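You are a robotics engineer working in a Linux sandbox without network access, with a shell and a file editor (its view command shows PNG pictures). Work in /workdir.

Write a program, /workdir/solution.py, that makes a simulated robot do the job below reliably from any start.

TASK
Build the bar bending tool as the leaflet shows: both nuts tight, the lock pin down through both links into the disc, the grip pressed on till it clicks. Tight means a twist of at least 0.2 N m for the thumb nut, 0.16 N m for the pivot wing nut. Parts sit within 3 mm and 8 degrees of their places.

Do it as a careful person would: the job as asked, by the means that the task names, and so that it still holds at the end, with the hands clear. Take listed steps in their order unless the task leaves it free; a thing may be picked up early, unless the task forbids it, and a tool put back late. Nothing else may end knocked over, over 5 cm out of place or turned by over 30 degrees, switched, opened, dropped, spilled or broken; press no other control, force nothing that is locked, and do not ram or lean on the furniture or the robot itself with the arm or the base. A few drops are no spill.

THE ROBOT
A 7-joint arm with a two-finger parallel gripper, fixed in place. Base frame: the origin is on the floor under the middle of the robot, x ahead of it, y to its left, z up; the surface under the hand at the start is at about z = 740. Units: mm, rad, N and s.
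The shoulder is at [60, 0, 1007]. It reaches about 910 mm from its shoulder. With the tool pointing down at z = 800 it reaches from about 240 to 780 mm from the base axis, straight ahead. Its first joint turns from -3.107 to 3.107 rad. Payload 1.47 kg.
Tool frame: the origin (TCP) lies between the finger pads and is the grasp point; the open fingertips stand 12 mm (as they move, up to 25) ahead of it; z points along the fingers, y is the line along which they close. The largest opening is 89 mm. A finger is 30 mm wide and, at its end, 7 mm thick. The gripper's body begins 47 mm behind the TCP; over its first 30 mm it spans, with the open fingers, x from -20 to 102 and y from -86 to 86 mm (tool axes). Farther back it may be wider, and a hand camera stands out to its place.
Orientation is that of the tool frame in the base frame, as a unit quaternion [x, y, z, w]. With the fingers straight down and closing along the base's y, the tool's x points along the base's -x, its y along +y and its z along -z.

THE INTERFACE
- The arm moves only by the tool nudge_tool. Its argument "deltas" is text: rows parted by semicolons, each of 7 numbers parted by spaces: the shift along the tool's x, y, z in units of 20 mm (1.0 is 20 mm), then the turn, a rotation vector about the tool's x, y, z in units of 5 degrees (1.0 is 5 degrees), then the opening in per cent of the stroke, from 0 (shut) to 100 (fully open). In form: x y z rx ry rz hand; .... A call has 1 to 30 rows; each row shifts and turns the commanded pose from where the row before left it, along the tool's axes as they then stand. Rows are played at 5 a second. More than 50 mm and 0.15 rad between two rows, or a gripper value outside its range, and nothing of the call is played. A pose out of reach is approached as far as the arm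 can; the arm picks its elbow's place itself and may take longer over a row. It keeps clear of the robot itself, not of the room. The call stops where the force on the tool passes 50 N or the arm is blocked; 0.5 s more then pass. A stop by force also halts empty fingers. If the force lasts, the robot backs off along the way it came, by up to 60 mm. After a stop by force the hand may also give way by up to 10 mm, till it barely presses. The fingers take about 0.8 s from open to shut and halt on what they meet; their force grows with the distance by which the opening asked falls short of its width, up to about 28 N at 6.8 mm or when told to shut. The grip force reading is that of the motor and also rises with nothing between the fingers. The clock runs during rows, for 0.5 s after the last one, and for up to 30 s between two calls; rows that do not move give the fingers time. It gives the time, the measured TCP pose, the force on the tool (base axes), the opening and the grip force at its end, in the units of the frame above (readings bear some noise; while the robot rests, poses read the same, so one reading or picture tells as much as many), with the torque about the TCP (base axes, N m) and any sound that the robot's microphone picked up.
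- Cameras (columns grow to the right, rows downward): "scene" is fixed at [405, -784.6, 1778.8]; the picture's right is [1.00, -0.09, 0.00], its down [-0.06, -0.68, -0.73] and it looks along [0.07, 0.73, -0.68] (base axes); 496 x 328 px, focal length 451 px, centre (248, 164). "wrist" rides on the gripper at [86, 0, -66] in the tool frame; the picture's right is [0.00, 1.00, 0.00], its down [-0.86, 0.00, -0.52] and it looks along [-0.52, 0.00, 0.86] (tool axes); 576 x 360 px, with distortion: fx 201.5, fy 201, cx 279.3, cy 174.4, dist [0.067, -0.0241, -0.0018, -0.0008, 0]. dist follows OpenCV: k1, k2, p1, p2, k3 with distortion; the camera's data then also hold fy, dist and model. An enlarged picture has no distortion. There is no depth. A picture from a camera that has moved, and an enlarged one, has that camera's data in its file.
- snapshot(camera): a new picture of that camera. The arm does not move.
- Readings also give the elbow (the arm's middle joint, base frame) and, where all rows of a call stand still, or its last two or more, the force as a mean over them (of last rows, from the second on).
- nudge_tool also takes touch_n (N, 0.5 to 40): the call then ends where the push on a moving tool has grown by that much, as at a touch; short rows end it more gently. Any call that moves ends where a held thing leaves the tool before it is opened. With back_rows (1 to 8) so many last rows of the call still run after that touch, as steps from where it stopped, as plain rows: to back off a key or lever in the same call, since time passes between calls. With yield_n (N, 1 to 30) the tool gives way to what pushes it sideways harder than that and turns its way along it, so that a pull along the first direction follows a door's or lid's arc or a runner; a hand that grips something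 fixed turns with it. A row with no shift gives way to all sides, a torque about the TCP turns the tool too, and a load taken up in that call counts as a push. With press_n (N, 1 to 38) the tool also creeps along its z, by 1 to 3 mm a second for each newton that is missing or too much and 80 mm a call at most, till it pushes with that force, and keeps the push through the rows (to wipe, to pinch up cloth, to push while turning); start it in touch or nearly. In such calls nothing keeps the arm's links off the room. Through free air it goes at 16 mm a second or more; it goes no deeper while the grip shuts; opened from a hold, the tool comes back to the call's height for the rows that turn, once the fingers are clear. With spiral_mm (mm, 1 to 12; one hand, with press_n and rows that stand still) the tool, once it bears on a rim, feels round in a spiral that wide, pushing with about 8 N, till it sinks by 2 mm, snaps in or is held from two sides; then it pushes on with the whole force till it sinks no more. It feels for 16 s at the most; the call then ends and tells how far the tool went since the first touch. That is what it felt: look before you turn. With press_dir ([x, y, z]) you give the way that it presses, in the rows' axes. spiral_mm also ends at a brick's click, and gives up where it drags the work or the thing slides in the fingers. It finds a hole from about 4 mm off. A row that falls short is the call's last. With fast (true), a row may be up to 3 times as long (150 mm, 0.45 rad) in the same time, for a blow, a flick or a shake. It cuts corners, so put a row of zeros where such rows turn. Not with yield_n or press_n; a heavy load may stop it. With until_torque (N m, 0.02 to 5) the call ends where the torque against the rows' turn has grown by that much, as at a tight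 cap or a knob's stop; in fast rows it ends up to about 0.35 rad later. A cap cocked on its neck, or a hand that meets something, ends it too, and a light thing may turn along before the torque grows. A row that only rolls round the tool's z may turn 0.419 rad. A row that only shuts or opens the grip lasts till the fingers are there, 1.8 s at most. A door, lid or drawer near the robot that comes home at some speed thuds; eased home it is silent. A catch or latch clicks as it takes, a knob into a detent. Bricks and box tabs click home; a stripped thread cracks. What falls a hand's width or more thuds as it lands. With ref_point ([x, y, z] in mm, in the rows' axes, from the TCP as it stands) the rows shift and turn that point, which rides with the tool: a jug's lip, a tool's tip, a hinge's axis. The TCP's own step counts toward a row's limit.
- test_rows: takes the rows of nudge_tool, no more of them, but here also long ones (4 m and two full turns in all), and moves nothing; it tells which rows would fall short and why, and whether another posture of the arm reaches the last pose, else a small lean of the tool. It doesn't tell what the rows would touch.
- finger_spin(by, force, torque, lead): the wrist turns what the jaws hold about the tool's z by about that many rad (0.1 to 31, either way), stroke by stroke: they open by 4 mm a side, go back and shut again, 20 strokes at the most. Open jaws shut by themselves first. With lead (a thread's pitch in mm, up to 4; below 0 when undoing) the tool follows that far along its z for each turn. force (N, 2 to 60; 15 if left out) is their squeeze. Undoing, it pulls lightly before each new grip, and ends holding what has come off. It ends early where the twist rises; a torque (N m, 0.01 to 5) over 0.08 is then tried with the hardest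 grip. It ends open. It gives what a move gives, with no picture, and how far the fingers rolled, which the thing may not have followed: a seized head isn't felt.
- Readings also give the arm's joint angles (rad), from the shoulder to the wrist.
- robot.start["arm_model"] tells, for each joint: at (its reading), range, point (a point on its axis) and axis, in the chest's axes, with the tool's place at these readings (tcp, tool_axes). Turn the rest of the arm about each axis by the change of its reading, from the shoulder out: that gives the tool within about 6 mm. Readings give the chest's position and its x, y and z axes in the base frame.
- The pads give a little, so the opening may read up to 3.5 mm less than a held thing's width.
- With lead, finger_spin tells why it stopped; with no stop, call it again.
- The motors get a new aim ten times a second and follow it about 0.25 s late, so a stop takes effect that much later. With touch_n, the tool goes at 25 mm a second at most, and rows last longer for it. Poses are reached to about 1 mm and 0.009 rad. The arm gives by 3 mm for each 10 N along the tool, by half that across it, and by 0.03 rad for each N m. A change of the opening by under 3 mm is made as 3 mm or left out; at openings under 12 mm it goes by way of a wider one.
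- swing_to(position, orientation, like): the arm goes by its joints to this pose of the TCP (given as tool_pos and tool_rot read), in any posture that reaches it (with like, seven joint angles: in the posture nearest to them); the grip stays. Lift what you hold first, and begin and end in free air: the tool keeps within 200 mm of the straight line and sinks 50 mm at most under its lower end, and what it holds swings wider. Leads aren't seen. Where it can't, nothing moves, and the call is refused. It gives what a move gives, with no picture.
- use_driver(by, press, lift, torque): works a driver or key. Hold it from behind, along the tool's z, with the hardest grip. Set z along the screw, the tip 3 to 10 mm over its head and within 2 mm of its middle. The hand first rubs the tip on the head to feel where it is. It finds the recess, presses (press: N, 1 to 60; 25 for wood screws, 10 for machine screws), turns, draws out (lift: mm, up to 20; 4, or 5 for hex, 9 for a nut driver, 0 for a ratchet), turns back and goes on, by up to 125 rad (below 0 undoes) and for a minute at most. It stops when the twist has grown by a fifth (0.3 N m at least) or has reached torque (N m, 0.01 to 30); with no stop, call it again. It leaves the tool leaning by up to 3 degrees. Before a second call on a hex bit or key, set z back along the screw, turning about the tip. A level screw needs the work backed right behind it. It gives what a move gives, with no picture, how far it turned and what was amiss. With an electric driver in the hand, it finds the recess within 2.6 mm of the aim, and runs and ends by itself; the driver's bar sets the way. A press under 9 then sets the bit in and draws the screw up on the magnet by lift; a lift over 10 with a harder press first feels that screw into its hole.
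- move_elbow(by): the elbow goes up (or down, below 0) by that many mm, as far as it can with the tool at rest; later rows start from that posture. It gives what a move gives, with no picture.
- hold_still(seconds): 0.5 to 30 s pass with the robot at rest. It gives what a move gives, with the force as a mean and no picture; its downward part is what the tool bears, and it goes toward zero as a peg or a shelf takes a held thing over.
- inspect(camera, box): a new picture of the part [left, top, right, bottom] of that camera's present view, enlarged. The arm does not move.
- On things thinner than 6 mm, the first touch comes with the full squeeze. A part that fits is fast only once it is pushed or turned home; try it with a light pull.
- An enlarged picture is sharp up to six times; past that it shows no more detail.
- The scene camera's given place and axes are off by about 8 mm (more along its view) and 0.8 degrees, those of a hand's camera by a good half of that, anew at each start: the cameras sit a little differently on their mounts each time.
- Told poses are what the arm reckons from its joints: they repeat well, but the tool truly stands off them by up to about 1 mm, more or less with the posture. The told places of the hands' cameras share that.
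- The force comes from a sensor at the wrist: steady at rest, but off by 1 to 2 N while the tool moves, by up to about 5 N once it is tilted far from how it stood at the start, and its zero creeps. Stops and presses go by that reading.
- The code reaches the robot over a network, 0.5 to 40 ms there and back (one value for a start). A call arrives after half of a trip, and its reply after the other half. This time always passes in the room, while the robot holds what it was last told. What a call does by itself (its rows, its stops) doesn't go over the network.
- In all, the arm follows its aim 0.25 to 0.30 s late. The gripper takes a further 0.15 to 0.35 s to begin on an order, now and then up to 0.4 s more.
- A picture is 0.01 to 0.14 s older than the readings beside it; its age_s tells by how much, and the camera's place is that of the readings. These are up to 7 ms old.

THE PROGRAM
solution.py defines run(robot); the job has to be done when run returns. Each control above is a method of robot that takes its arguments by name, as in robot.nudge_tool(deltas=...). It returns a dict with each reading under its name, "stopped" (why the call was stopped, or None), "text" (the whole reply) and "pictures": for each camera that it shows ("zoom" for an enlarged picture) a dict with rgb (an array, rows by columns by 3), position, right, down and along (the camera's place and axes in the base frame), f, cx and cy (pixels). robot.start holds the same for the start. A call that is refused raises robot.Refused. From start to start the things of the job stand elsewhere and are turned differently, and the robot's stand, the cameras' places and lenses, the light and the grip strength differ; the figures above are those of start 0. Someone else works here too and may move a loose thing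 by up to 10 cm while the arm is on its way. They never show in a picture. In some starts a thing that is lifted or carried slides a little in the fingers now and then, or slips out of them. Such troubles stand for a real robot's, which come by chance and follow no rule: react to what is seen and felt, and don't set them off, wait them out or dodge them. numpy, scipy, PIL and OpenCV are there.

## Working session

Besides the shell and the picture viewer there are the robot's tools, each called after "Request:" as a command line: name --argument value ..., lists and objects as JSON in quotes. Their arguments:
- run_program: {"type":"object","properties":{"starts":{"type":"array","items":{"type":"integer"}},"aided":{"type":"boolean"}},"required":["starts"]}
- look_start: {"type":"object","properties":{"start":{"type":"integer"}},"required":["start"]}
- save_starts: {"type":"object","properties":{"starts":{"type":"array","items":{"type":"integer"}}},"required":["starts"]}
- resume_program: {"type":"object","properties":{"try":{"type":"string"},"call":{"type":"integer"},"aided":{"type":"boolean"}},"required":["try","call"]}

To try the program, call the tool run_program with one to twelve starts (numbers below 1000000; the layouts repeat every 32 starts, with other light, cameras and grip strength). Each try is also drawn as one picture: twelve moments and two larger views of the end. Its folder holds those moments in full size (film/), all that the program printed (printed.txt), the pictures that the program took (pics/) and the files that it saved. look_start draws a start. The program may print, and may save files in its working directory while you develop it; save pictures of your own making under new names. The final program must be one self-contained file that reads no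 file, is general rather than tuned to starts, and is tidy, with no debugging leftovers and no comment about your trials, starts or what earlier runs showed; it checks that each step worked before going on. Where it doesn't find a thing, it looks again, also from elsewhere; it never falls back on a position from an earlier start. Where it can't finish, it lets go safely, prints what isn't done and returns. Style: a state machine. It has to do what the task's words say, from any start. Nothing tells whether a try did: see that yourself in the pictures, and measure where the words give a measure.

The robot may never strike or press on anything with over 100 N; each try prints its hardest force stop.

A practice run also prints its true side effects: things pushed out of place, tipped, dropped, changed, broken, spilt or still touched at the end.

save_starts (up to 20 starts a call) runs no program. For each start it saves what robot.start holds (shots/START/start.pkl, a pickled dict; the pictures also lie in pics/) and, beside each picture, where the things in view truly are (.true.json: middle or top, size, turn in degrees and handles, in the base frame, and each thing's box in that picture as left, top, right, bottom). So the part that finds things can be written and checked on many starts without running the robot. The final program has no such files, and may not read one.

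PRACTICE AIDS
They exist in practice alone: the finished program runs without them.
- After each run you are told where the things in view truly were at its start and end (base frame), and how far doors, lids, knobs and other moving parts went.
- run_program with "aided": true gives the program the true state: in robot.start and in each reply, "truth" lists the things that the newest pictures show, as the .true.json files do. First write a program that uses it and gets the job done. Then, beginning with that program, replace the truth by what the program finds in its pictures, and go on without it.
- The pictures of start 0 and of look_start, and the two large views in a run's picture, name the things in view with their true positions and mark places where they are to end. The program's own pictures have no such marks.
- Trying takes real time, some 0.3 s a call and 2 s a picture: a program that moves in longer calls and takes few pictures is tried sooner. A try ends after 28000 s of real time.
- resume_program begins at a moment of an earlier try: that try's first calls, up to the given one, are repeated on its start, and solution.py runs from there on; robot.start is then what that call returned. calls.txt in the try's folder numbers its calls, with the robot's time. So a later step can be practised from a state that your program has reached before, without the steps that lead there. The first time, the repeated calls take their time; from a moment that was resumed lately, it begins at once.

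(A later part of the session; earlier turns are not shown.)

```bash
cd /workdir && cat src/p5_arm.py src/p7_plan.py
```

```text
# ---------------------------------------------------------------- clearance and paths

class Setback(Exception):
    """A step did not go as meant."""


class Room:
    """What stands in the way of the hand and of what it holds."""

    def __init__(self, things):
        self.things = list(things)
        self.middles = np.reshape([thing.middle for thing in self.things], (-1, 3))
        self.radii = np.array([thing.shape.radius for thing in self.things])
        self.bodies = [Bodies([thing]) for thing in self.things]
        self.skeletons = [thing.skeleton for thing in self.things]
        self.tall = Bodies([thing for thing in self.things if thing.shape in (LEAFLET, WALL)])

    def gap(self, mover, enough=25.0):
        """The mover's distance from the nearest thing, counted up to 'enough'."""
        body, points, gap = Bodies([mover]), mover.skeleton, enough
        for k in np.flatnonzero(body.distance(self.middles) < self.radii + enough):
            skeleton = self.skeletons[k]
            near = ((points > skeleton.min(0) - gap) & (points < skeleton.max(0) + gap)).all(1)
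            if near.any() or skeleton[:, 2].max() > points[:, 2].min() - gap:
                gap = min(self.bodies[k].distance(points[near]).min(initial=gap), body.distance(skeleton).min())
            if gap < 0:
                break
        return gap

    def hand_gap(self, pose, width, enough=25.0):
        _, wrist, forearm = posture(pose)
        if self.tall.distance(wrist - np.outer((0, 80, 160, 240), forearm)).min() < 80:
            return -1.0
        hand = Thing("hand", hand_shape(round(width)), pose)
        points, on_body = hand.skeleton, hand.shape.skeleton[:, 2] < -45
        return min(self.gap(hand, enough), self.tall.distance(points).min() - 4, points[on_body, 2].min() - TABLE_Z - 4)

    def passable(self, poses, width, held=None, margin=10.0):
        return all(self.hand_gap(pose, width, margin) >= margin
                   and (held is None or self.gap(held.at(pose @ held.pose), margin) >= margin) for pose in poses)

    def way_out(self, pose, width, held):
        """Poses that draw a part just taken out from under whatever overhangs it; none if it can be lifted as it is."""
        def clear_above(start):
            return all(self.gap(held.at(raised(start, height) @ held.pose), 3) >= 3 for height in range(6, 61, 6))

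        low = raised(pose, 3)
        if not clear_above(low) and self.gap(held.at(low @ held.pose)) > 0:
            for length, angle in product((10, 20, 35, 50), range(0, 360, 30)):
                way = [low, *glide(low, shift(length * level(angle * DEG)) @ low, 5)]
                if clear_above(way[-1]) and self.passable(way + glide(way[-1], raised(way[-1], 60), 15), width, held, 0.5):
                    return way
        return []

    def sidestep(self, pose, width, held):
        """The pose farthest from the tall things that a short, clear, level step reaches."""
        hand = Thing("hand", hand_shape(round(width)), pose)
        steps = [shift(length * level(angle * DEG)) @ pose for length, angle in product((80, 40), range(0, 360, 20))]
        steps.sort(key=lambda step: -self.tall.distance(hand.at(step).skeleton).min())
        return next((step for step in steps if posture(step, 1)[0] and self.passable(glide(pose, step, 8), width, held, 1.0)), pose)

    def overpass(self, start, end, width, held):
        """The corners of a way up, across as low and straight as is clear, and down; None if there is none."""
        def waypoint(pose, rise, pull):
            twist, tilt = twist_and_tilt(pose)
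            spare = np.clip(norm((pose[:3, 3] - SHOULDER)[:2]) - 430, -pull, pull)
            rise = max(min(start[2, 3], end[2, 3]) + rise - pose[2, 3], 0)
            point = pose[:3, 3] + rise * Z - spare * level(azimuth(pose[:3, 3]))
            drawn_in = tool_pose(point, np.clip(twist, -2.1, 2.1), tilt * (1 - pull / 300))
            return [raised_within_reach(pose, rise)] + [drawn_in] * (pull > 0)

        detours = sorted(product((0, 20, 40, 70, 110, 180, 280), (0, 120, 300), (0, 120, 300)), key=lambda d: 3 * d[0] + d[1] + d[2])
        for margin, (rise, pull_start, pull_end) in product((10.0, 1.5), detours):
            corners = waypoint(start, rise, pull_start) + waypoint(end, rise, pull_end)[::-1]
            across = np.array([pose for a, b in zip(corners, corners[1:]) for pose in glide(a, b, 10 + margin)])
            within_reach = posture(across, 1)[0][3:].all() and not (rise and overstretched(corners[0]))
            if within_reach and self.passable([*across[::-4], corners[0], *across], width, held, margin):
                return [start, *corners, end]
        return None

    def route(self, start, end, width, held=None):
        """Tool poses from start to end; where they are cramped, the way begins or ends with a step aside."""
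        for aside in product((False, True), repeat=2):
            first, last = (self.sidestep(pose, width, held) if step else pose for pose, step in zip((start, end), aside))
            corners = self.overpass(first, last, width, held)
            if corners:
                corners = [start, *corners, end]
                return [pose for a, b in zip(corners, corners[1:]) if not np.allclose(a, b) for pose in (*glide(a, b), b)]
        raise Setback("there is no clear way for the hand")


def glide(start, end, stride=32.0):
    """Poses along a straight line, the wrist turning the way that its range allows."""
    (twist0, tilt0), (twist1, tilt1) = twist_and_tilt(start), twist_and_tilt(end)
    way, spin = end[:3, 3] - start[:3, 3], twist1 - twist0 + wrap(azimuth(end[:3, 3]) - azimuth(start[:3, 3]))
    count = int(max(norm(way) / stride, (abs(spin) + norm(tilt1 - tilt0)) / 0.13)) + 1
    upright = turn((twist0 + azimuth(start[:3, 3])) * Z) @ FLIP
    return [shift(start[:3, 3] + share * way) @ turn(tilt0 + share * (tilt1 - tilt0)) @ turn(share * spin * Z) @ upright
            for share in np.arange(1, count + 1) / count]


def line(start, end, stride, swing=0.1):
    """Poses along a straight line, turning the short way."""
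    way, rotvec = end[:3, 3] - start[:3, 3], rotvec_of(inverse(start) @ end)
    count = int(max(norm(way) / stride, norm(rotvec) / swing)) + 1
    return [shift(share * way) @ start @ turn(share * rotvec) for share in np.arange(1, count + 1) / count]


# ---------------------------------------------------------------- the arm and its camera

class Arm:
    """Keeps track of the commanded pose, as the robot takes only steps from it."""

    def __init__(self, robot):
        self.robot = robot
        self.lens = robot.start["pictures"]["wrist"]
        self.correction, self.clicked = np.eye(4), False
        self.note(robot.start)
        self.aim, self.opening = self.pose, self.width

    def note(self, reply):
        self.reply = reply
        self.pose = shift(reply["tool_pos"]) @ turn(Rotation.from_quat(reply["tool_rot"]).as_rotvec())
        self.force, self.torque = np.array(reply["contact_force"]), np.array(reply["ft_torque"])
        self.width, self.squeeze, self.last_joint = reply["width"], reply["finger_force"], reply["joint angles"][6]
        self.give = self.pose[:3, :3] @ (self.force @ self.pose[:3, :3] * (0.15, 0.15, 0.3))
        self.clicked |= any(sound in str(reply.get("heard")) for sound in ("click", "snap"))

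    def play(self, poses, **options):
        """Runs through the poses; gives the reason if the robot stopped on the way."""
        for first in range(0, len(poses), 30):
            path, rows = [self.aim, *poses[first:first + 30]], []
            for last, pose in zip(path, path[1:]):
                step = inverse(last) @ pose
                row = *step[:3, 3] / 20, *rotvec_of(step) / (5 * DEG), np.clip(100 * self.opening / FULL_OPENING, 0, 100)
                rows.append(" ".join(f"{number:.5f}" for number in row))
            self.note(self.robot.nudge_tool(deltas="; ".join(rows), **options))
            self.aim = path[-1]
            stopped = self.reply["stopped"] or "out of reach" * ("out of reach" in self.reply["text"])
            if stopped:
                passed = [pose for a, b in zip(path, path[1:]) for pose in line(a, b, 0.3, 0.005)]
                self.aim = min(passed, key=lambda pose: apart(pose, self.pose))
            self.reckon()
            if stopped:
                return stopped.split(";")[0]
        return None

    def reckon(self):
        """Draws the aim toward the measured pose: a little within the arm's play, and wholly beyond it."""
        slip, skew = (self.pose - self.aim)[:3, 3] - self.give, rotvec_of(inverse(self.aim) @ self.pose)
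        self.aim = shift(slip * np.where(abs(slip) > 1.7, 1, 0.2)) @ self.aim @ turn(skew * np.where(abs(skew) > 0.02, 1, 0.2))

    def move(self, pose, stride=20.0, rest=0, **options):
        return self.play(line(self.aim, pose, stride) + [pose] * rest, **options)

    def roll(self, angle, swing, sink=0.0, **options):
        shares = np.linspace(0, 1, int(abs(angle) / swing) + 2)[1:]
        return self.play([self.aim @ shift(share * sink * Z) @ turn(share * angle * Z) for share in shares], **options)

    def unwind(self, most):
        """Rolls the wrist back till it is at most that far from the middle of its range."""
        if abs(self.last_joint) > most:
            self.roll(np.clip(self.last_joint, -most, most) - self.last_joint, 0.3)

    def press(self, force, rows=4, way=np.zeros(3), **options):
        """Pushes straight down with that force, at rest or going along a level way."""
        self.play([shift(way * (k + 1) / rows) @ self.aim for k in range(rows)], press_n=force, press_dir=list(-self.aim[2, :3]), **options)
        self.aim = shift(-self.give) @ self.pose

    def lower(self, pose, touch, slow_at=()):
        """Sinks to the pose or to a touch of that force; slowly at the end and round the given heights."""
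        height, poses = self.aim[2, 3] - pose[2, 3], []
        while height > 0:
            careful = height < 6 or any(-3 < pose[2, 3] + height - z < 6 for z in slow_at)
            height = max(height - (1.2 if careful else 3.5), 0)
            poses.append(raised(pose, height))
        return self.play(poses, touch_n=touch)

    def wait(self, rows=2):
        self.play([self.aim] * rows)

    def set_opening(self, width):
        self.opening = width
        self.wait(1)

    def rise(self, height, stride=10, **options):
        """Goes straight up, as far as the arm reaches; gives the reason if something holds the hand back."""
        self.move(raised_within_reach(self.aim, height), stride, rest=1, **options)
        return self.reply["stopped"]

    def keep_elbow_up(self):
        if abs(np.sin(self.reply["joint angles"][1]) * np.sin(self.reply["joint angles"][2])) > 0.35:
            self.note(self.robot.move_elbow(by=150))
            self.aim = self.pose

    def travel(self, pose, room, held=None):
        self.keep_elbow_up()
        self.play(room.route(self.aim, pose, max(self.width, self.opening), held) + [pose])
        stopped = self.reply["stopped"]
        self.keep_elbow_up()
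        if not stopped and 3 < apart(self.pose, pose) < 20:
            stopped = self.move(pose, 5, rest=1)
        if stopped or apart(self.pose, pose) > 8:
            raise Setback(f"the hand did not get to its place ({stopped or 'out of reach'})")

    def ease_shoulder(self, room):
        """Swings a shoulder that has wound toward its limits back, high over the bench, where the upper arm stands upright."""
        first, _, third = self.reply["joint angles"][:3]
        if abs(first) > 2.2 or abs(third) > 1.5:
            homes = [tool_pose(SHOULDER + 470 * level(bearing) + 50 * Z) for bearing in np.linspace(-0.9, 0.9, 7)]
            home = max(homes, key=lambda pose: min(room.tall.distance(pose[None, :3, 3])[0], 300) - apart(self.pose, pose) / 10)
            self.travel(home, room)
            with suppress(self.robot.Refused):
                self.note(self.robot.swing_to(position=self.reply["tool_pos"], orientation=self.reply["tool_rot"],
                                              like=[float(azimuth(home[:3, 3])), 0, 0, 1.8, 0, 1.3, 0]))
                self.aim = self.pose

    def picture(self, box=None):
        rows, columns = self.lens["rgb"].shape[:2]
        reply = self.robot.inspect(camera="wrist", box=box or [0, 0, columns, rows])
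        fingers = Thing("fingers", hand_shape(round(self.width), False), self.pose)
        return View(reply["pictures"]["zoom"], self.correction, [fingers])

    def look_at(self, points, margin=8.0):
        """A picture enlarged on the points, with that many mm round them."""
        local = apply(inverse(self.pose @ CAMERA_MOUNT @ self.correction), np.reshape(points, (-1, 3)))
        flat = np.concatenate([local[:, :2] - margin, local[:, :2] + margin]) / np.tile(np.maximum(local[:, 2:], 20), (2, 1))
        square = np.minimum((flat ** 2).sum(1, keepdims=True), 2)
        bent = flat * (1 + self.lens["dist"][0] * square + self.lens["dist"][1] * square ** 2)
        full = np.array(self.lens["rgb"].shape[1::-1])
        pixels = np.clip(bent * self.lens["f"] + (self.lens["cx"], self.lens["cy"]), 0, full)
        size = full * max((np.ptp(pixels, axis=0) / full).max(), 1 / 6)
        corner = np.clip((pixels.min(0) + pixels.max(0) - size) / 2, 0, full - size)
        return self.picture([int(number) for number in (*corner, *corner + size)])

    def go_and_see(self, point, room, distance, slant=np.zeros(3)):
        """Brings the camera over the point, as nearly along Z + slant as reach and room allow; False if they do not."""
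        outward, options, self.opening = level(azimuth(point)), [], 0
        self.ease_shoulder(room)
        twist_now = twist_and_tilt(self.aim)[0]
        for twist, lean, sight in product(np.arange(-120, 121, 30) * DEG, (0, 0.25, 0.5), (0.1, 0.25, 0.45)):
            pose = tool_pose(point, twist, lean * np.cross(outward, Z))
            back = pose[:3, :3] @ (np.sin(sight), 0, -np.cos(sight))
            pose[:3, 3] += distance * back - pose[:3, :3] @ CAMERA_MOUNT[:3, 3]
            options.append((norm(back - unit(Z + slant)) + 0.08 * abs(twist - twist_now) + 1.2 * abs(sight - max(0.25, min(norm(slant), 0.45))), pose))
        for _, pose in sorted(options, key=lambda option: option[0]):
            if pose[2, 3] > TABLE_Z + 110 and posture(pose)[0] and room.hand_gap(pose, self.opening) >= 20:
                self.travel(pose, room)
                return True
        return False


# ---------------------------------------------------------------- choosing a grasp

HOVER, LOOSE_RELEASE = 45.0, 7.0
SPARE_TO_TAKE, SPARE_TO_LET_GO = 10.0, 6.0


@dataclass
class Plan:
    """The part as it lies and as it is to be put down, and the tool's pose in the part's frame."""
    part: Thing
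    goal: np.ndarray
    grasp: np.ndarray
    width: float
    cost: float


def alike_poses(kind, pose):
    spins = [UPRIGHT] if kind.folds else [turn(angle * DEG * Z) for angle in range(0, 360, 15)]
    return np.array([pose @ twin @ spin for twin in kind.twins for spin in spins])


def resting_poses(kind, rest, spot):
    folds = 1 if abs(rest[2, 2]) < 0.99 else kind.folds or 12
    return [shift(spot) @ turn(angle * DEG * Z) @ rest for angle in range(0, 360 // folds, 30)]


@lru_cache(maxsize=None)
def grasps(kind, centred):
    """Tool poses in the part's frame, each with its width and cost; 'centred' keeps those along the part's axis."""
    found = []
    for hold, pitch, aside in product(kind.holds, range(0, 360, 15), (0, -6, 6, -11, 11)):
        if centred and (pitch or aside or hold.cost):
            continue
        fingers = apply(turn(pitch * DEG * hold.across), X if hold.across[2] else -Z)
        middle = frame(hold.points.mean(0), hold.across, fingers) @ shift(aside, 0, 0)
        x, _, z = apply(inverse(middle), hold.points).T
        extent = np.ptp(hold.points[:, 1 if hold.across[2] else 2])
        for tip in np.arange(-extent / 2, max(extent, 14), np.clip(min(extent, hold.width) / 8, 0.75, 2.5)):
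            touching = (abs(x) < 14) & (z < tip - 1.5) & (z > tip - 36)
            if touching.mean() > hold.share and np.ptp(hold.points[touching, 1 if hold.across[2] else 2]) >= np.clip(0.3 * extent, 3, 0.4 * hold.width):
                cost = hold.cost + (x[touching].mean() / 10) ** 2 + abs(aside) / 20 + 4 * max(0.8 - touching.mean(), 0)
                cost += 0.02 * abs(tip - z.max() - 3)
                found.append((middle @ shift(0, 0, tip - fingertip(hold.width)), hold.width, cost))
    return found


def strain(tools, width, skew=0.0):
    """How awkward tool poses are; infinite where the arm cannot take them or hover over them.

    The jaws stay level, but for 'skew' rad."""
    tilt = np.arccos(np.clip(-tools[:, 2, 2], -1, 1))
    outward = (tools[:, :3, 0] * unit((tools[:, :3, 3] - SHOULDER) * (1, 1, 0))).sum(1)
    lowest = tools[:, 2, 3] + fingertip(width) * tools[:, 2, 2] - abs(tools[:, 2, :2]) @ (15, width / 2 + 12)
    usable = (tilt < 62 * DEG) & (abs(tools[:, 2, 1]) < 0.11 + skew) & (lowest > TABLE_Z + 0.5)
    if usable.any():
        usable[usable] = posture(np.array([tools[usable], raised(tools[usable], HOVER + 15)]))[0].all(0)
    grazing = np.maximum(tools[:, 2, :3] @ CAMERA_MOUNT[:3, 2] + 0.6, 0)
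    return np.where(usable, 4 * tilt + 3 * abs(tools[:, 2, 1]) + 0.25 * (1 - outward) ** 2 + 2 * grazing, np.inf)


def roomiest(tools, strains, room, width, limit):
    """The cost and index of the best tool pose, counting its clearance as well."""
    best = limit, None
    for k in np.argsort(strains):
        if strains[k] >= best[0]:
            break
        gap = room.hand_gap(raised(tools[k], 4), width, 10)
        cost = strains[k] + 10 / max(gap, 0.1) - 1
        if gap > 1.5 and cost < best[0] and room.passable([tools[k]], width, margin=0.3) and room.passable([raised(tools[k], HOVER)], width, margin=2):
            best = cost, k
    return best


def plan_transfer(part, goals, room, centred=False, limit=14.0):
    """The easiest way to take the part and put it down in one of the goal poses, or None."""
    kind, options, plan = KINDS[part.name], [], None
    starts, ends = alike_poses(kind, part.pose), np.concatenate([alike_poses(kind, goal) for goal in goals])
    skew = np.arccos(min(max((starts[:, 2, :3] @ rest[2, :3]).max() for rest in (*kind.rests, UPRIGHT, ON_SIDE)), 1))
    for grasp, width, cost in grasps(kind, centred):
        taking = strain(starts @ grasp, width, skew)
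        if taking.min() < np.inf:
            putting = strain(ends @ grasp, width)
            options.append((cost + taking.min() + putting.min(), cost, grasp, width, taking, putting))
    itself = Room([part.at(UPRIGHT)])
    for least, cost, grasp, width, taking, putting in sorted(options, key=lambda option: option[0]):
        if least >= limit - 0.3:
            break
        if itself.gap(Thing("hand", hand_shape(round(width + SPARE_TO_TAKE)), grasp), 4) < 3:
            continue
        first, start = roomiest(starts @ grasp, taking, room, width + SPARE_TO_TAKE, limit - cost - putting.min())
        if start is not None:
            second, end = roomiest(ends @ grasp, putting, room, width + SPARE_TO_LET_GO, limit - cost - first)
            if end is not None:
                limit = cost + first + second
                plan = Plan(part.at(starts[start]), ends[end], grasp, width, limit)
    return plan


def plan_staging(part, room, spots, plan_onward):
    """A transfer to a free spot from where an onward transfer can be planned, or None."""
    kind = KINDS[part.name]
    for rest, spot in product(kind.rests, spots):
        stages = resting_poses(kind, rest, spot)
        if plan_transfer(part, stages, room):
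            costs = np.array([plan.cost if plan else np.inf for plan in (plan_onward(part.at(stage)) for stage in stages)])
            stages = [stage for stage, cost in zip(stages, costs) if cost < costs.min() + 1]
            plan = stages and plan_transfer(part, stages, room)
            if plan:
                return plan
    return None


def plan_righting(part, room, spots):
    """A transfer that leaves a part more upright, or None; it is let go just over the bench, and tipped if need be."""
    kind = KINDS[part.name]
    least = alike_poses(kind, part.pose)[:, 2, 2].max() + 0.2
    pivots = np.unique([X, -X, -Y, *(hold.across for hold in kind.holds)], axis=0)
    for rest, tips in product(sorted(kind.rests, key=lambda rest: -rest[2, 2]), ([0 * X], pivots)):
        goals = [raised(stage @ about(kind.shape.middle, 0.52 * tip), LOOSE_RELEASE)
                 for spot in spots for stage in resting_poses(kind, rest, spot) for tip in tips]
        goals = [goal for goal in goals if min(goal[2, 2], rest[2, 2]) > least]
        plan = goals and plan_transfer(part, goals, room)
        if plan:
            return plan
    return None


def plan_detour(part, seat, room, spots, centred):
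    """A transfer that brings a part nearer to where it can be taken to its seat, or None."""
    kind = KINDS[part.name]
    if not plan_transfer(part, [pose for rest in kind.rests for pose in resting_poses(kind, rest, spots[0])[::3]], room, limit=16):
        return None
    return (plan_staging(part, room, spots, lambda staged: plan_transfer(staged, [seat], room, centred))
            or plan_righting(part, room, spots)
            or plan_staging(part, room, spots, lambda staged: plan_righting(staged, room, spots)))


def plan_set_down(held, width, room, spots):
    """The pose in which a part, held as it is, is most easily put down; its usual way up if that can be done."""
    kind = KINDS[held.name]
    for rest in kind.rests:
        goals = np.concatenate([alike_poses(kind, pose) for spot in spots[:2] for pose in resting_poses(kind, rest, spot)])
        tools = goals @ inverse(held.pose)
        best = roomiest(tools, strain(raised(tools, 10), width, 0.1), room, width + SPARE_TO_LET_GO, np.inf)[1]
        if best is not None:
            return goals[best]
    raise Setback(f"there is no place to put the {held.name} down")


def remoteness(point):
    """How far a point lies outside the band in which the arm works at ease."""
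    return max(abs(norm((point - SHOULDER)[:2]) - 500) - 150, 0)


def fingertip_poses(part, room):
    """Yields tool poses in which the shut fingers rest on the part, each with its cost; the easiest first."""
    hand, itself, holds = Thing("hand", hand_shape(0), UPRIGHT), Room([part]), KINDS[part.name].holds
    spots = [(hold.cost, apply(part.pose, hold.points.mean(0))) for hold in holds if hold.width == holds[0].width]
    spot = min(spots, key=lambda option: 10 * option[0] + remoteness(option[1]))[1]
    outward = level(azimuth(spot))
    stances = [(5 * lean + 15 * abs(aside) - 12 * abs(np.sin(twist)), tool_pose(spot, twist, lean * np.cross(outward, Z) + aside * outward))
               for lean, aside, twist in product((0, 0.3, 0.5, 0.6, 0.65, 0.7, 0.75), (0, -0.25, 0.25, -0.5, 0.5), np.arange(-4, 5) * 30 * DEG)]
    for cost, over in sorted(stances, key=lambda stance: stance[0] + 10 * ~posture(stance[1])[0]):
        points = hand.at(over).skeleton
        over = shift(spot - points[points[:, 2] < points[:, 2].min() + 1].mean(0)) @ over
        while itself.gap(hand.at(over)) < 0:
            over = raised(over, 1)
        poses = np.array([over, raised(over, HOVER)])
        if posture(shift(-4 * outward) @ poses, 0.9)[0].all() and room.passable(poses, 0, margin=2):
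            yield cost, over


def plan_drag(part, room):
    """Tool poses between which the shut fingers, pressed on a part that cannot be grasped, draw it clear; or None."""
    lifted, options = part.at(raised(part.pose, 3)), []
    tightest, rolling = min(room.gap(lifted), 3) - 1, np.cross(part.pose[:3, 2], Z) * (KINDS[part.name].folds == 0)
    for (cost, over), angle in product(islice(fingertip_poses(part, room), 12), range(0, 360, 20)):
        way = level(azimuth(part.middle) + angle * DEG)
        starts = [(behind, shift(-behind * way) @ over) for behind in (5, 2, -1, -4)]
        starts = [(behind, start) for behind, start in starts if posture(np.array([start, raised(start, HOVER)]), 0.9)[0].all()]
        for behind, start in islice((option for option in starts if room.passable([option[1], raised(option[1], HOVER)], 0, margin=2)), 1):
            free = list(takewhile(lambda pull: room.gap(lifted.at(pull @ lifted.pose), 3) > tightest and room.hand_gap(pull @ start, 0, 3) > 2,
                                  (shift(length * way) for length in range(0, 81, 8))))
            if len(free) > 2:
                end = lifted.at(free[-1] @ lifted.pose)
                worth = room.gap(end) + len(free) - remoteness(end.middle) / 2 - 30 * abs(way @ rolling)
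                options.append((worth + behind - cost, start, free[-1] @ start))
    return max(options, key=lambda option: option[0])[1:] if options else None
```

```bash
cd /workdir && cat src/p6_bench.py
```

```text
# ---------------------------------------------------------------- what is known of the bench

BORNE_OUT = 0.42
SURVEY_SPOTS = ((-360, 90), (-360, -90), (-360, -260), (-120, -260), (-120, -90),
                (130, -90), (130, -260), (380, -260), (380, -90), (380, 90))
CALIBRATION_POSES = (((0, 0, 220), 0), ((-40, 45, 150), 0), ((-40, -45, 150), 0), ((0, 0, 160), 2.1), ((0, 0, 160), -2.1))


def least_support(part):
    """The share of a part's edges that a picture must bear out; long straight ones also match in wrong places."""
    return BORNE_OUT + 0.15 * (part.shape.radius > 60)


class Bench:
    """The things on the bench top, as the hand's camera last saw them."""

    def __init__(self, arm):
        self.arm = arm
        self.base = self.rack = self.leaflet = None
        self.done, self.loose, self.strange, self.places = [], [], [], []
        self.lever = self.handle_play = 0.0

    @property
    def to_do(self):
        return [step for step in STEPS if step not in self.done]

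    @property
    def assembly(self):
        return [self.base, *map(self.seated, self.done)]

    @property
    def things(self):
        wall = self.leaflet and Thing("wall", WALL, self.leaflet.pose)
        return [thing for thing in (*self.assembly, self.rack, self.leaflet, wall, *self.loose) if thing]

    def seat(self, step):
        play = about(HANDLE_PIVOT, (step.kind in (HANDLE, GRIP)) * self.handle_play * Z)
        return self.base.pose @ turn(step.on_lever * self.lever * Z) @ play @ shift(step.seat)

    def seated(self, step):
        return Thing(step.kind.name, step.kind.shape, self.seat(step))

    def room(self, without=None):
        return Room(thing for thing in self.things if thing is not without)

    def neighbours(self, thing, without=()):
        return [other for other in self.things if other not in (thing, *without) and other.shape is not WALL
                and norm(other.middle - thing.middle) < other.shape.radius + thing.shape.radius + 40]

    def free_spots(self, without=None):
        """A few roomy places within easy reach, each midway between two where parts have lain."""
        spots = np.array([(a + b) / 2 for a, b in combinations(self.places, 2)])
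        clearance = Bodies(self.room(without).things + self.strange).distance(spots + 5 * Z)
        chosen = []
        for spot in spots[np.argsort(abs(norm((spots - SHOULDER)[:, :2]) - 520) / 6 - np.minimum(clearance, 110))]:
            if len(chosen) < 4 and all(norm(spot - other) > 60 for other in chosen):
                chosen.append(spot)
        return chosen

    def locate(self, name, shape, pattern, height, near, reach, plausible=lambda pose: True):
        """Finds a large thing in the camera's whole view, allowing for the camera's own place being off."""
        view = self.arm.picture()
        poses = find_pattern(view, near, reach, TABLE_Z + height, pattern, plausible)
        starts = [Thing(name, shape, pose @ shift(along, 0, 0)) for along, pose in product(range(-60, 61, 15), poses)]
        spread = 10, 10, 8, 0, 0, 10 / shape.radius
        thing, support = best_fit(refine([view], start, spread, (), (8, 5, 3, 2), fewest=60) for start in starts)
        dbg('locate', name, len(starts) // 9, support)
        if support < 0.5:
            raise Setback(f"the {name} was not found")
        along = view.pose[:3, 2]
        return thing.at(shift(along * (TABLE_Z - thing.pose[2, 3]) / along[2]) @ thing.pose)

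    def find_fixtures(self, near, aside):
        """Finds the leaflet, which stands behind the base, and the rack of stop pins."""
        def behind_base(pose):
            x, y, _ = apply(inverse(pose), near)
            return abs(x) < 260 and -320 < y < 0 and pose[:3, 1] @ level(azimuth(pose[:3, 3])) > 0.6

        self.arm.travel(tool_pose(near + aside + 310 * Z, 0, 0.5 * np.cross(level(azimuth(near)), Z)), self.room())
        self.leaflet = self.locate("leaflet", LEAFLET, leaflet_pattern, 0, near, 400, behind_base)
        self.rack = self.locate("rack", RACK, rack_pattern, 14, near, 550)

    def find_base(self, near):
        self.arm.go_and_see(near, self.room(), 340)
        self.base = self.locate("base", BASE, base_pattern, 16, near, 150)

    def look_over_work(self):
        """Measures the base and its lever anew, wherever they have got to; a part that has left its seat is to do again."""
        def overview():
            return self.arm.look_at(np.concatenate([part.skeleton for part in self.assembly]), 15)

        side = self.base.pose[:3, 1]
        self.arm.go_and_see(self.base.middle, self.room(), 260, 0.35 * side * np.sign(side @ (self.arm.pose[:3, 0])))
        view = overview()
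        if not self.refit([view], self.base.middle):
            self.find_base(self.base.pose[:3, 3])
            view = overview()
            self.base = refine([view], self.base, on_the_level(5, self.base), self.assembly[1:], (4, 2, 1, 0.5))[0]
            self.refit([view], self.base.middle)
        for step in filter(self.free_to_leave, self.done[::-1]):
            part, others = self.seated(step), self.assembly_without(step)
            seen, support = refine([view], part, (0.7, 0.7, 0.5, 0, 0, 0.02), others, (1.5, 1, 0.6))
            dbg('  audit', STEPS.index(step), support, share_unhidden(part, view.eye, others), seen.middle - part.middle)
            if support < BORNE_OUT and share_unhidden(part, view.eye, others) > 0.4 and not self.confirm(step):
                dbg('!! gone', step.kind.name)
                self.done.remove(step)

    def free_to_leave(self, step):
        """Is the step's part neither screwed fast nor under a later one?"""
        later = Room(self.seated(other) for other in self.done if STEPS.index(other) > STEPS.index(step))
        return not step.torque and later.gap(self.seated(step).at(raised(self.seat(step), 3))) >= 0

    def assembly_without(self, step):
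        return [self.base, *(self.seated(other) for other in self.done if other is not step)]

    def find_on_seat(self, step, heights=(0,)):
        """The step's part, if a picture shows it at about one of these heights over its seat."""
        part, others = self.seated(step), self.assembly_without(step)
        view = self.arm.look_at(np.r_[part.skeleton, part.skeleton + max(heights) * Z], 10)
        spins = np.arange(0, 180, 15) * DEG if step.kind is WING_NUT else [0]
        starts = [part.at(raised(part.pose, height) @ turn(spin * Z)) for height, spin in product(heights, spins)]
        seen, support = best_fit(refine([view], start, (1, 1, 3, 0, 0, 0.1), others, fewest=30) for start in starts)
        dbg('check', support, seen.middle - part.middle, rotvec_of(inverse(part.pose) @ seen.pose)[2] / DEG)
        return seen if support > least_support(part) else None

    def sees_seated(self, step):
        seen = self.find_on_seat(step)
        return bool(seen) and norm(seen.middle - self.seated(step).middle) < 2.5

    def confirm(self, step):
        """Does a close look, from one side or another, show the step's part in its seat?"""
        for angle in (1.5, -1.5, 0):
            self.look_from_aside(self.seated(step), self.base.pose[:3, :3] @ level(angle), self.assembly_without(step))
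            if self.sees_seated(step):
                return True
        return False

    def calibrate(self):
        """Finds how the camera truly sits on the hand, from several views of the base."""
        arm, base, views = self.arm, self.base, []
        pivot = base.pose[:3, 3]
        for offset, twist in CALIBRATION_POSES:
            arm.travel(tool_pose(pivot + apply(turn(azimuth(pivot) * Z), offset), twist), self.room())
            views.append(arm.look_at(pivot + [85 * Z, *(75 * level(angle) + 24 * Z for angle in range(7))]))

        def unpack(numbers):
            return shift(numbers[:3]) @ turn(numbers[3:6]), shift(*numbers[6:8], 0) @ base.pose @ turn(numbers[8] * Z)

        def poses_for(numbers):
            correction, pose = unpack(numbers)
            return [view.pose @ inverse(view.pose @ correction) @ pose for view in views]

        numbers, support = adjust(views, base, poses_for, (5, 5, 8, 0.01, 0.01, 0.01, 8, 8, 0.08),
                                  reaches=(10, 8, 6, 4, 2, 1, 0.5, 0.25, 0.25))
        dbg('calibrate', support, numbers[:3], numbers[3:6] / DEG)
        if support < 0.5:
            raise Setback("the views of the base do not agree")
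        correction, base.pose = unpack(numbers)
        arm.correction = arm.correction @ correction

    def refit(self, views, near, held=()):
        """Brings the base and its lever up to date round a point; False if the views do not bear the base out."""
        base, support = refine(views, self.base, (2, 2, 0, 0, 0, 0.005), [*held, *self.assembly[1:]], axes=shift(near))
        dbg('base', support, (base.pose - self.base.pose)[:2, 3], rotvec_of(inverse(self.base.pose) @ base.pose)[2] / DEG)
        if support < (0.3 if held else BORNE_OUT):
            return False
        self.base = base
        self.refit_lever(views, held)
        for step in self.done:
            if step.kind is HANDLE:
                self.refit_handle(step, views, held)
        return True

    def refit_lever(self, views, held):
        """Measures how far the lever has swung round the pivot."""
        pivot, parts, best = self.base.pose @ turn(self.lever * Z), self.assembly, 0.53 if held else 0.35
        swinging = [part for part, step in zip(parts[1:], self.done) if step.on_lever]
        lever = Shape(*(replace(prism, place=inverse(pivot) @ part.pose @ prism.place)
                        for part in swinging for prism in part.shape.prisms))
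        others = [*held, *(part for part in parts if part not in swinging)]
        for swing in sorted(np.arange(-60, 61, 3) * DEG, key=abs)[:3 if held else None] if swinging else ():
            seen, support = refine(views, Thing("lever", lever, pivot @ turn(swing * Z)), (0.2, 0.2, 0, 0, 0, 0.02),
                                   others, (1.5, 1, 0.5, 0.25), self.base.pose, 150)
            dbg('lever', swing / DEG, support, heading((inverse(self.base.pose) @ seen.pose)[:, 0]) / DEG) if support > 0.3 else 0
            if support > best:
                best, self.lever = support, heading((inverse(self.base.pose) @ seen.pose)[:, 0])
            if support > 0.53:
                break

    def refit_handle(self, step, views, held):
        """Measures the handle's play on its pins, by where its post for the grip stands."""
        handle, others = self.seated(step), [*held, *self.assembly_without(step)]
        starts = (handle.at(about(self.base.pose[:3, 3], swing * DEG * Z) @ handle.pose) for swing in (0, -1, 1, -2, 2))
        seen, support = best_fit(refine(views, start, (0.7, 0.7, 0.5, 0, 0, 0.02), others, (1.5, 1, 0.6), fewest=35) for start in starts)
        aside = apply(inverse(handle.pose) @ seen.pose, GRIP_SEAT - step.seat)[1]
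        dbg('handle', support, aside)
        if support > least_support(handle):
            self.handle_play += aside / (GRIP_SEAT - HANDLE_PIVOT)[0]

    def parts_of(self, kind):
        return [part for part in self.loose if part.name == kind.name]

    def surplus(self, kind):
        """How many more such parts are known than the remaining steps need."""
        return len(self.parts_of(kind)) - sum(step.kind.name == kind.name for step in self.to_do)

    def doubtful(self):
        """The parts that were seen least surely, those of which there are too many first."""
        def spare(part):
            return sum(other.score < part.score for other in self.parts_of(part)) < self.surplus(part)

        ranked = sorted(self.loose, key=lambda part: part.score - spare(part))
        return [part for part in ranked[:4] if part.score < 0.6 or spare(part)]

    def survey(self, slant=np.zeros(3)):
        """Goes over the whole bench top; yields after each look."""
        for x, y in SURVEY_SPOTS:
            yield self.visit(apply(self.leaflet.pose, (x, y, 0)), 340, slant)
        for thing in self.strange[:8]:
            if thing in self.strange:
                yield self.visit(thing.middle, 300, slant)

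    def search_near(self, kind, point, slant):
        """Looks for a part round a point; yields after each look."""
        yield self.visit(point, 380, slant)
        yield self.hunt(kind, point, slant)
        if Bodies([self.base]).distance(point[None])[0] < 120:
            yield self.hunt(kind, self.base.middle, slant)
        self.strange.sort(key=lambda thing: norm(thing.middle - point))
        for thing in self.strange[:3] + self.doubtful():
            self.loose = [part for part in self.loose if part is not thing]
            yield self.visit(thing.middle, 280, slant)
            yield self.hunt(kind, thing.middle, slant)

    def visit(self, point, distance, slant=np.zeros(3)):
        if self.arm.go_and_see(point, self.room(), distance, slant):
            self.scan(point)

    def hunt(self, kind, point, slant):
        """Looks round a point for a part that has fallen on or against something."""
        if not self.arm.go_and_see(point, self.room(), 280, slant):
            return
        doubtful, view, finds = self.doubtful(), self.arm.look_at(point, 140), []
        known = [thing for thing in self.things if thing not in doubtful]
        for blob in [blob for blob in find_strays(view, known, kind) if self.within_bounds(blob.middle)][:5]:
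            close_view = self.arm.look_at(view.at_height(blob.pixels, TABLE_Z + 30), 15 + max(kind.shape.radius - blob.size[1] / 2, 0) * 2)
            finds.append(make_out(blob, [close_view], kind, self.neighbours(blob.mark, doubtful)))
        for part in sorted(finds, key=lambda part: -part.score)[:2]:
            if part.score > BORNE_OUT and self.surplus(kind) < 0:
                self.examine(part)

    def look_from_aside(self, part, side, others):
        """Brings the camera to that side of the part, or to the nearest from which the others hide little of it."""
        slants = [0.6 * level(heading(side) + angle) for angle in (0, 1, -1, 2, -2)]
        slants.sort(key=lambda slant: -min(share_unhidden(part, part.middle + 250 * unit(Z + slant), others), 0.8))
        any(self.arm.go_and_see(part.middle, self.room(), 250, slant) for slant in slants)

    def examine(self, part):
        """Takes a second look at a part, from another side; gives what it proves to be, or None."""
        first, kind = part.views[0], KINDS[part.name]
        side = level(heading(part.pose[:, 2]) if abs(part.pose[2, 2]) < 0.5 else azimuth(part.middle))
        self.look_from_aside(part, -side * np.sign(side @ (first.eye - part.middle)), self.neighbours(part))
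        self.loose = [other for other in self.loose if other is not part]
        clashing = [other for other in self.loose if norm((other.middle - part.middle)[:2]) < 9 or Room([other]).gap(part) < -3]
        views, others = [first, self.arm.look_at(part.skeleton, 15)], self.neighbours(part, clashing)
        seen = replace(likeliest(part.rivals, views, others), blob=part.blob)
        seen.score = min(seen.score, 1.2 * refine(views[1:], seen, on_the_level(0.5, seen), others, (0.6, 0.35))[1])
        if part.blob and (seen.score < 0.52 or len(part.rivals) == 1):
            seen = make_out(part.blob, views, kind, others)
        dbg('second', seen.score)
        if seen.score < max([BORNE_OUT] + [other.score for other in clashing]):
            return None
        self.loose = [other for other in self.loose if other not in clashing] + [seen]
        return seen

    def within_bounds(self, point):
        x, y, _ = apply(inverse(self.leaflet.pose), point)
        return -620 < x < 640 and -420 < y < 200

    def scan(self, point):
        """Brings what is known of the surroundings of a point up to date."""
        view = self.arm.look_at(point, 0.42 * norm((self.arm.pose @ CAMERA_MOUNT)[:3, 3] - point))
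        covered = silhouette(view, [*view.blinds, self.leaflet], 8).astype(np.uint8)

        def share_in_sight(thing):
            pixels = view.pixels(thing.skeleton)
            return (view.holds(pixels, 5) & (sample(covered, pixels) == 0)).mean()

        self.strange = [thing for thing in self.strange if share_in_sight(thing) < 1]
        if share_in_sight(self.rack) > 0.6:
            self.rack, support = refine([view], self.rack, on_the_level(5, self.rack), self.neighbours(self.rack), (5, 3, 1.5, 0.8))
            dbg('rack', support)
        for part in [part for part in self.loose if share_in_sight(part) > 0.9]:
            seen, support = refine([view], part, on_the_level(2, part), self.neighbours(part), (2, 1))
            dbg('  still', part.name, support, norm(seen.middle - part.middle))
            if support < 0.25 or norm(seen.middle - part.middle) > 3:
                self.loose.remove(part)
        for hole in RACK.prisms[1:]:
            pin = Thing(STOP_PIN.name, STOP_PIN.shape, self.rack.pose @ hole.place @ shift(-hole.half * Z))
            if share_in_sight(pin) == 1 and all(norm(part.middle - pin.middle) > 15 for part in self.loose):
                pin, score = refine([view], pin, on_the_level(1, pin), self.neighbours(pin), (1.5, 0.8))
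                dbg('  pin', hole.place[0, 3], score)
                if score > 0.4:
                    pin = likeliest([(1.0, pin)], [self.arm.look_at(pin.skeleton, 15)], self.neighbours(pin))
                    self.loose += [pin] * int(pin.score > 0.45)
        for blob in find_blobs(view, self.things):
            if not self.within_bounds(blob.middle) or blob.share_under(self.loose) > 0.5:
                continue
            kinds = {step.kind: 1.0 if self.surplus(step.kind) < 0 else 0.8 for step in self.to_do}
            part = blob.whole and identify(blob, self.arm.look_at(blob.ground, 22), kinds, self.neighbours(blob.mark))
            if part and part.score > 0.36:
                self.loose.append(part)
                self.places.append(np.r_[part.middle[:2], TABLE_Z])
            else:
                self.strange.append(blob.mark)
        bodies = Bodies(self.loose)
        self.strange = [thing for thing in self.strange if bodies.distance(thing.middle[None])[0] > 15]
```

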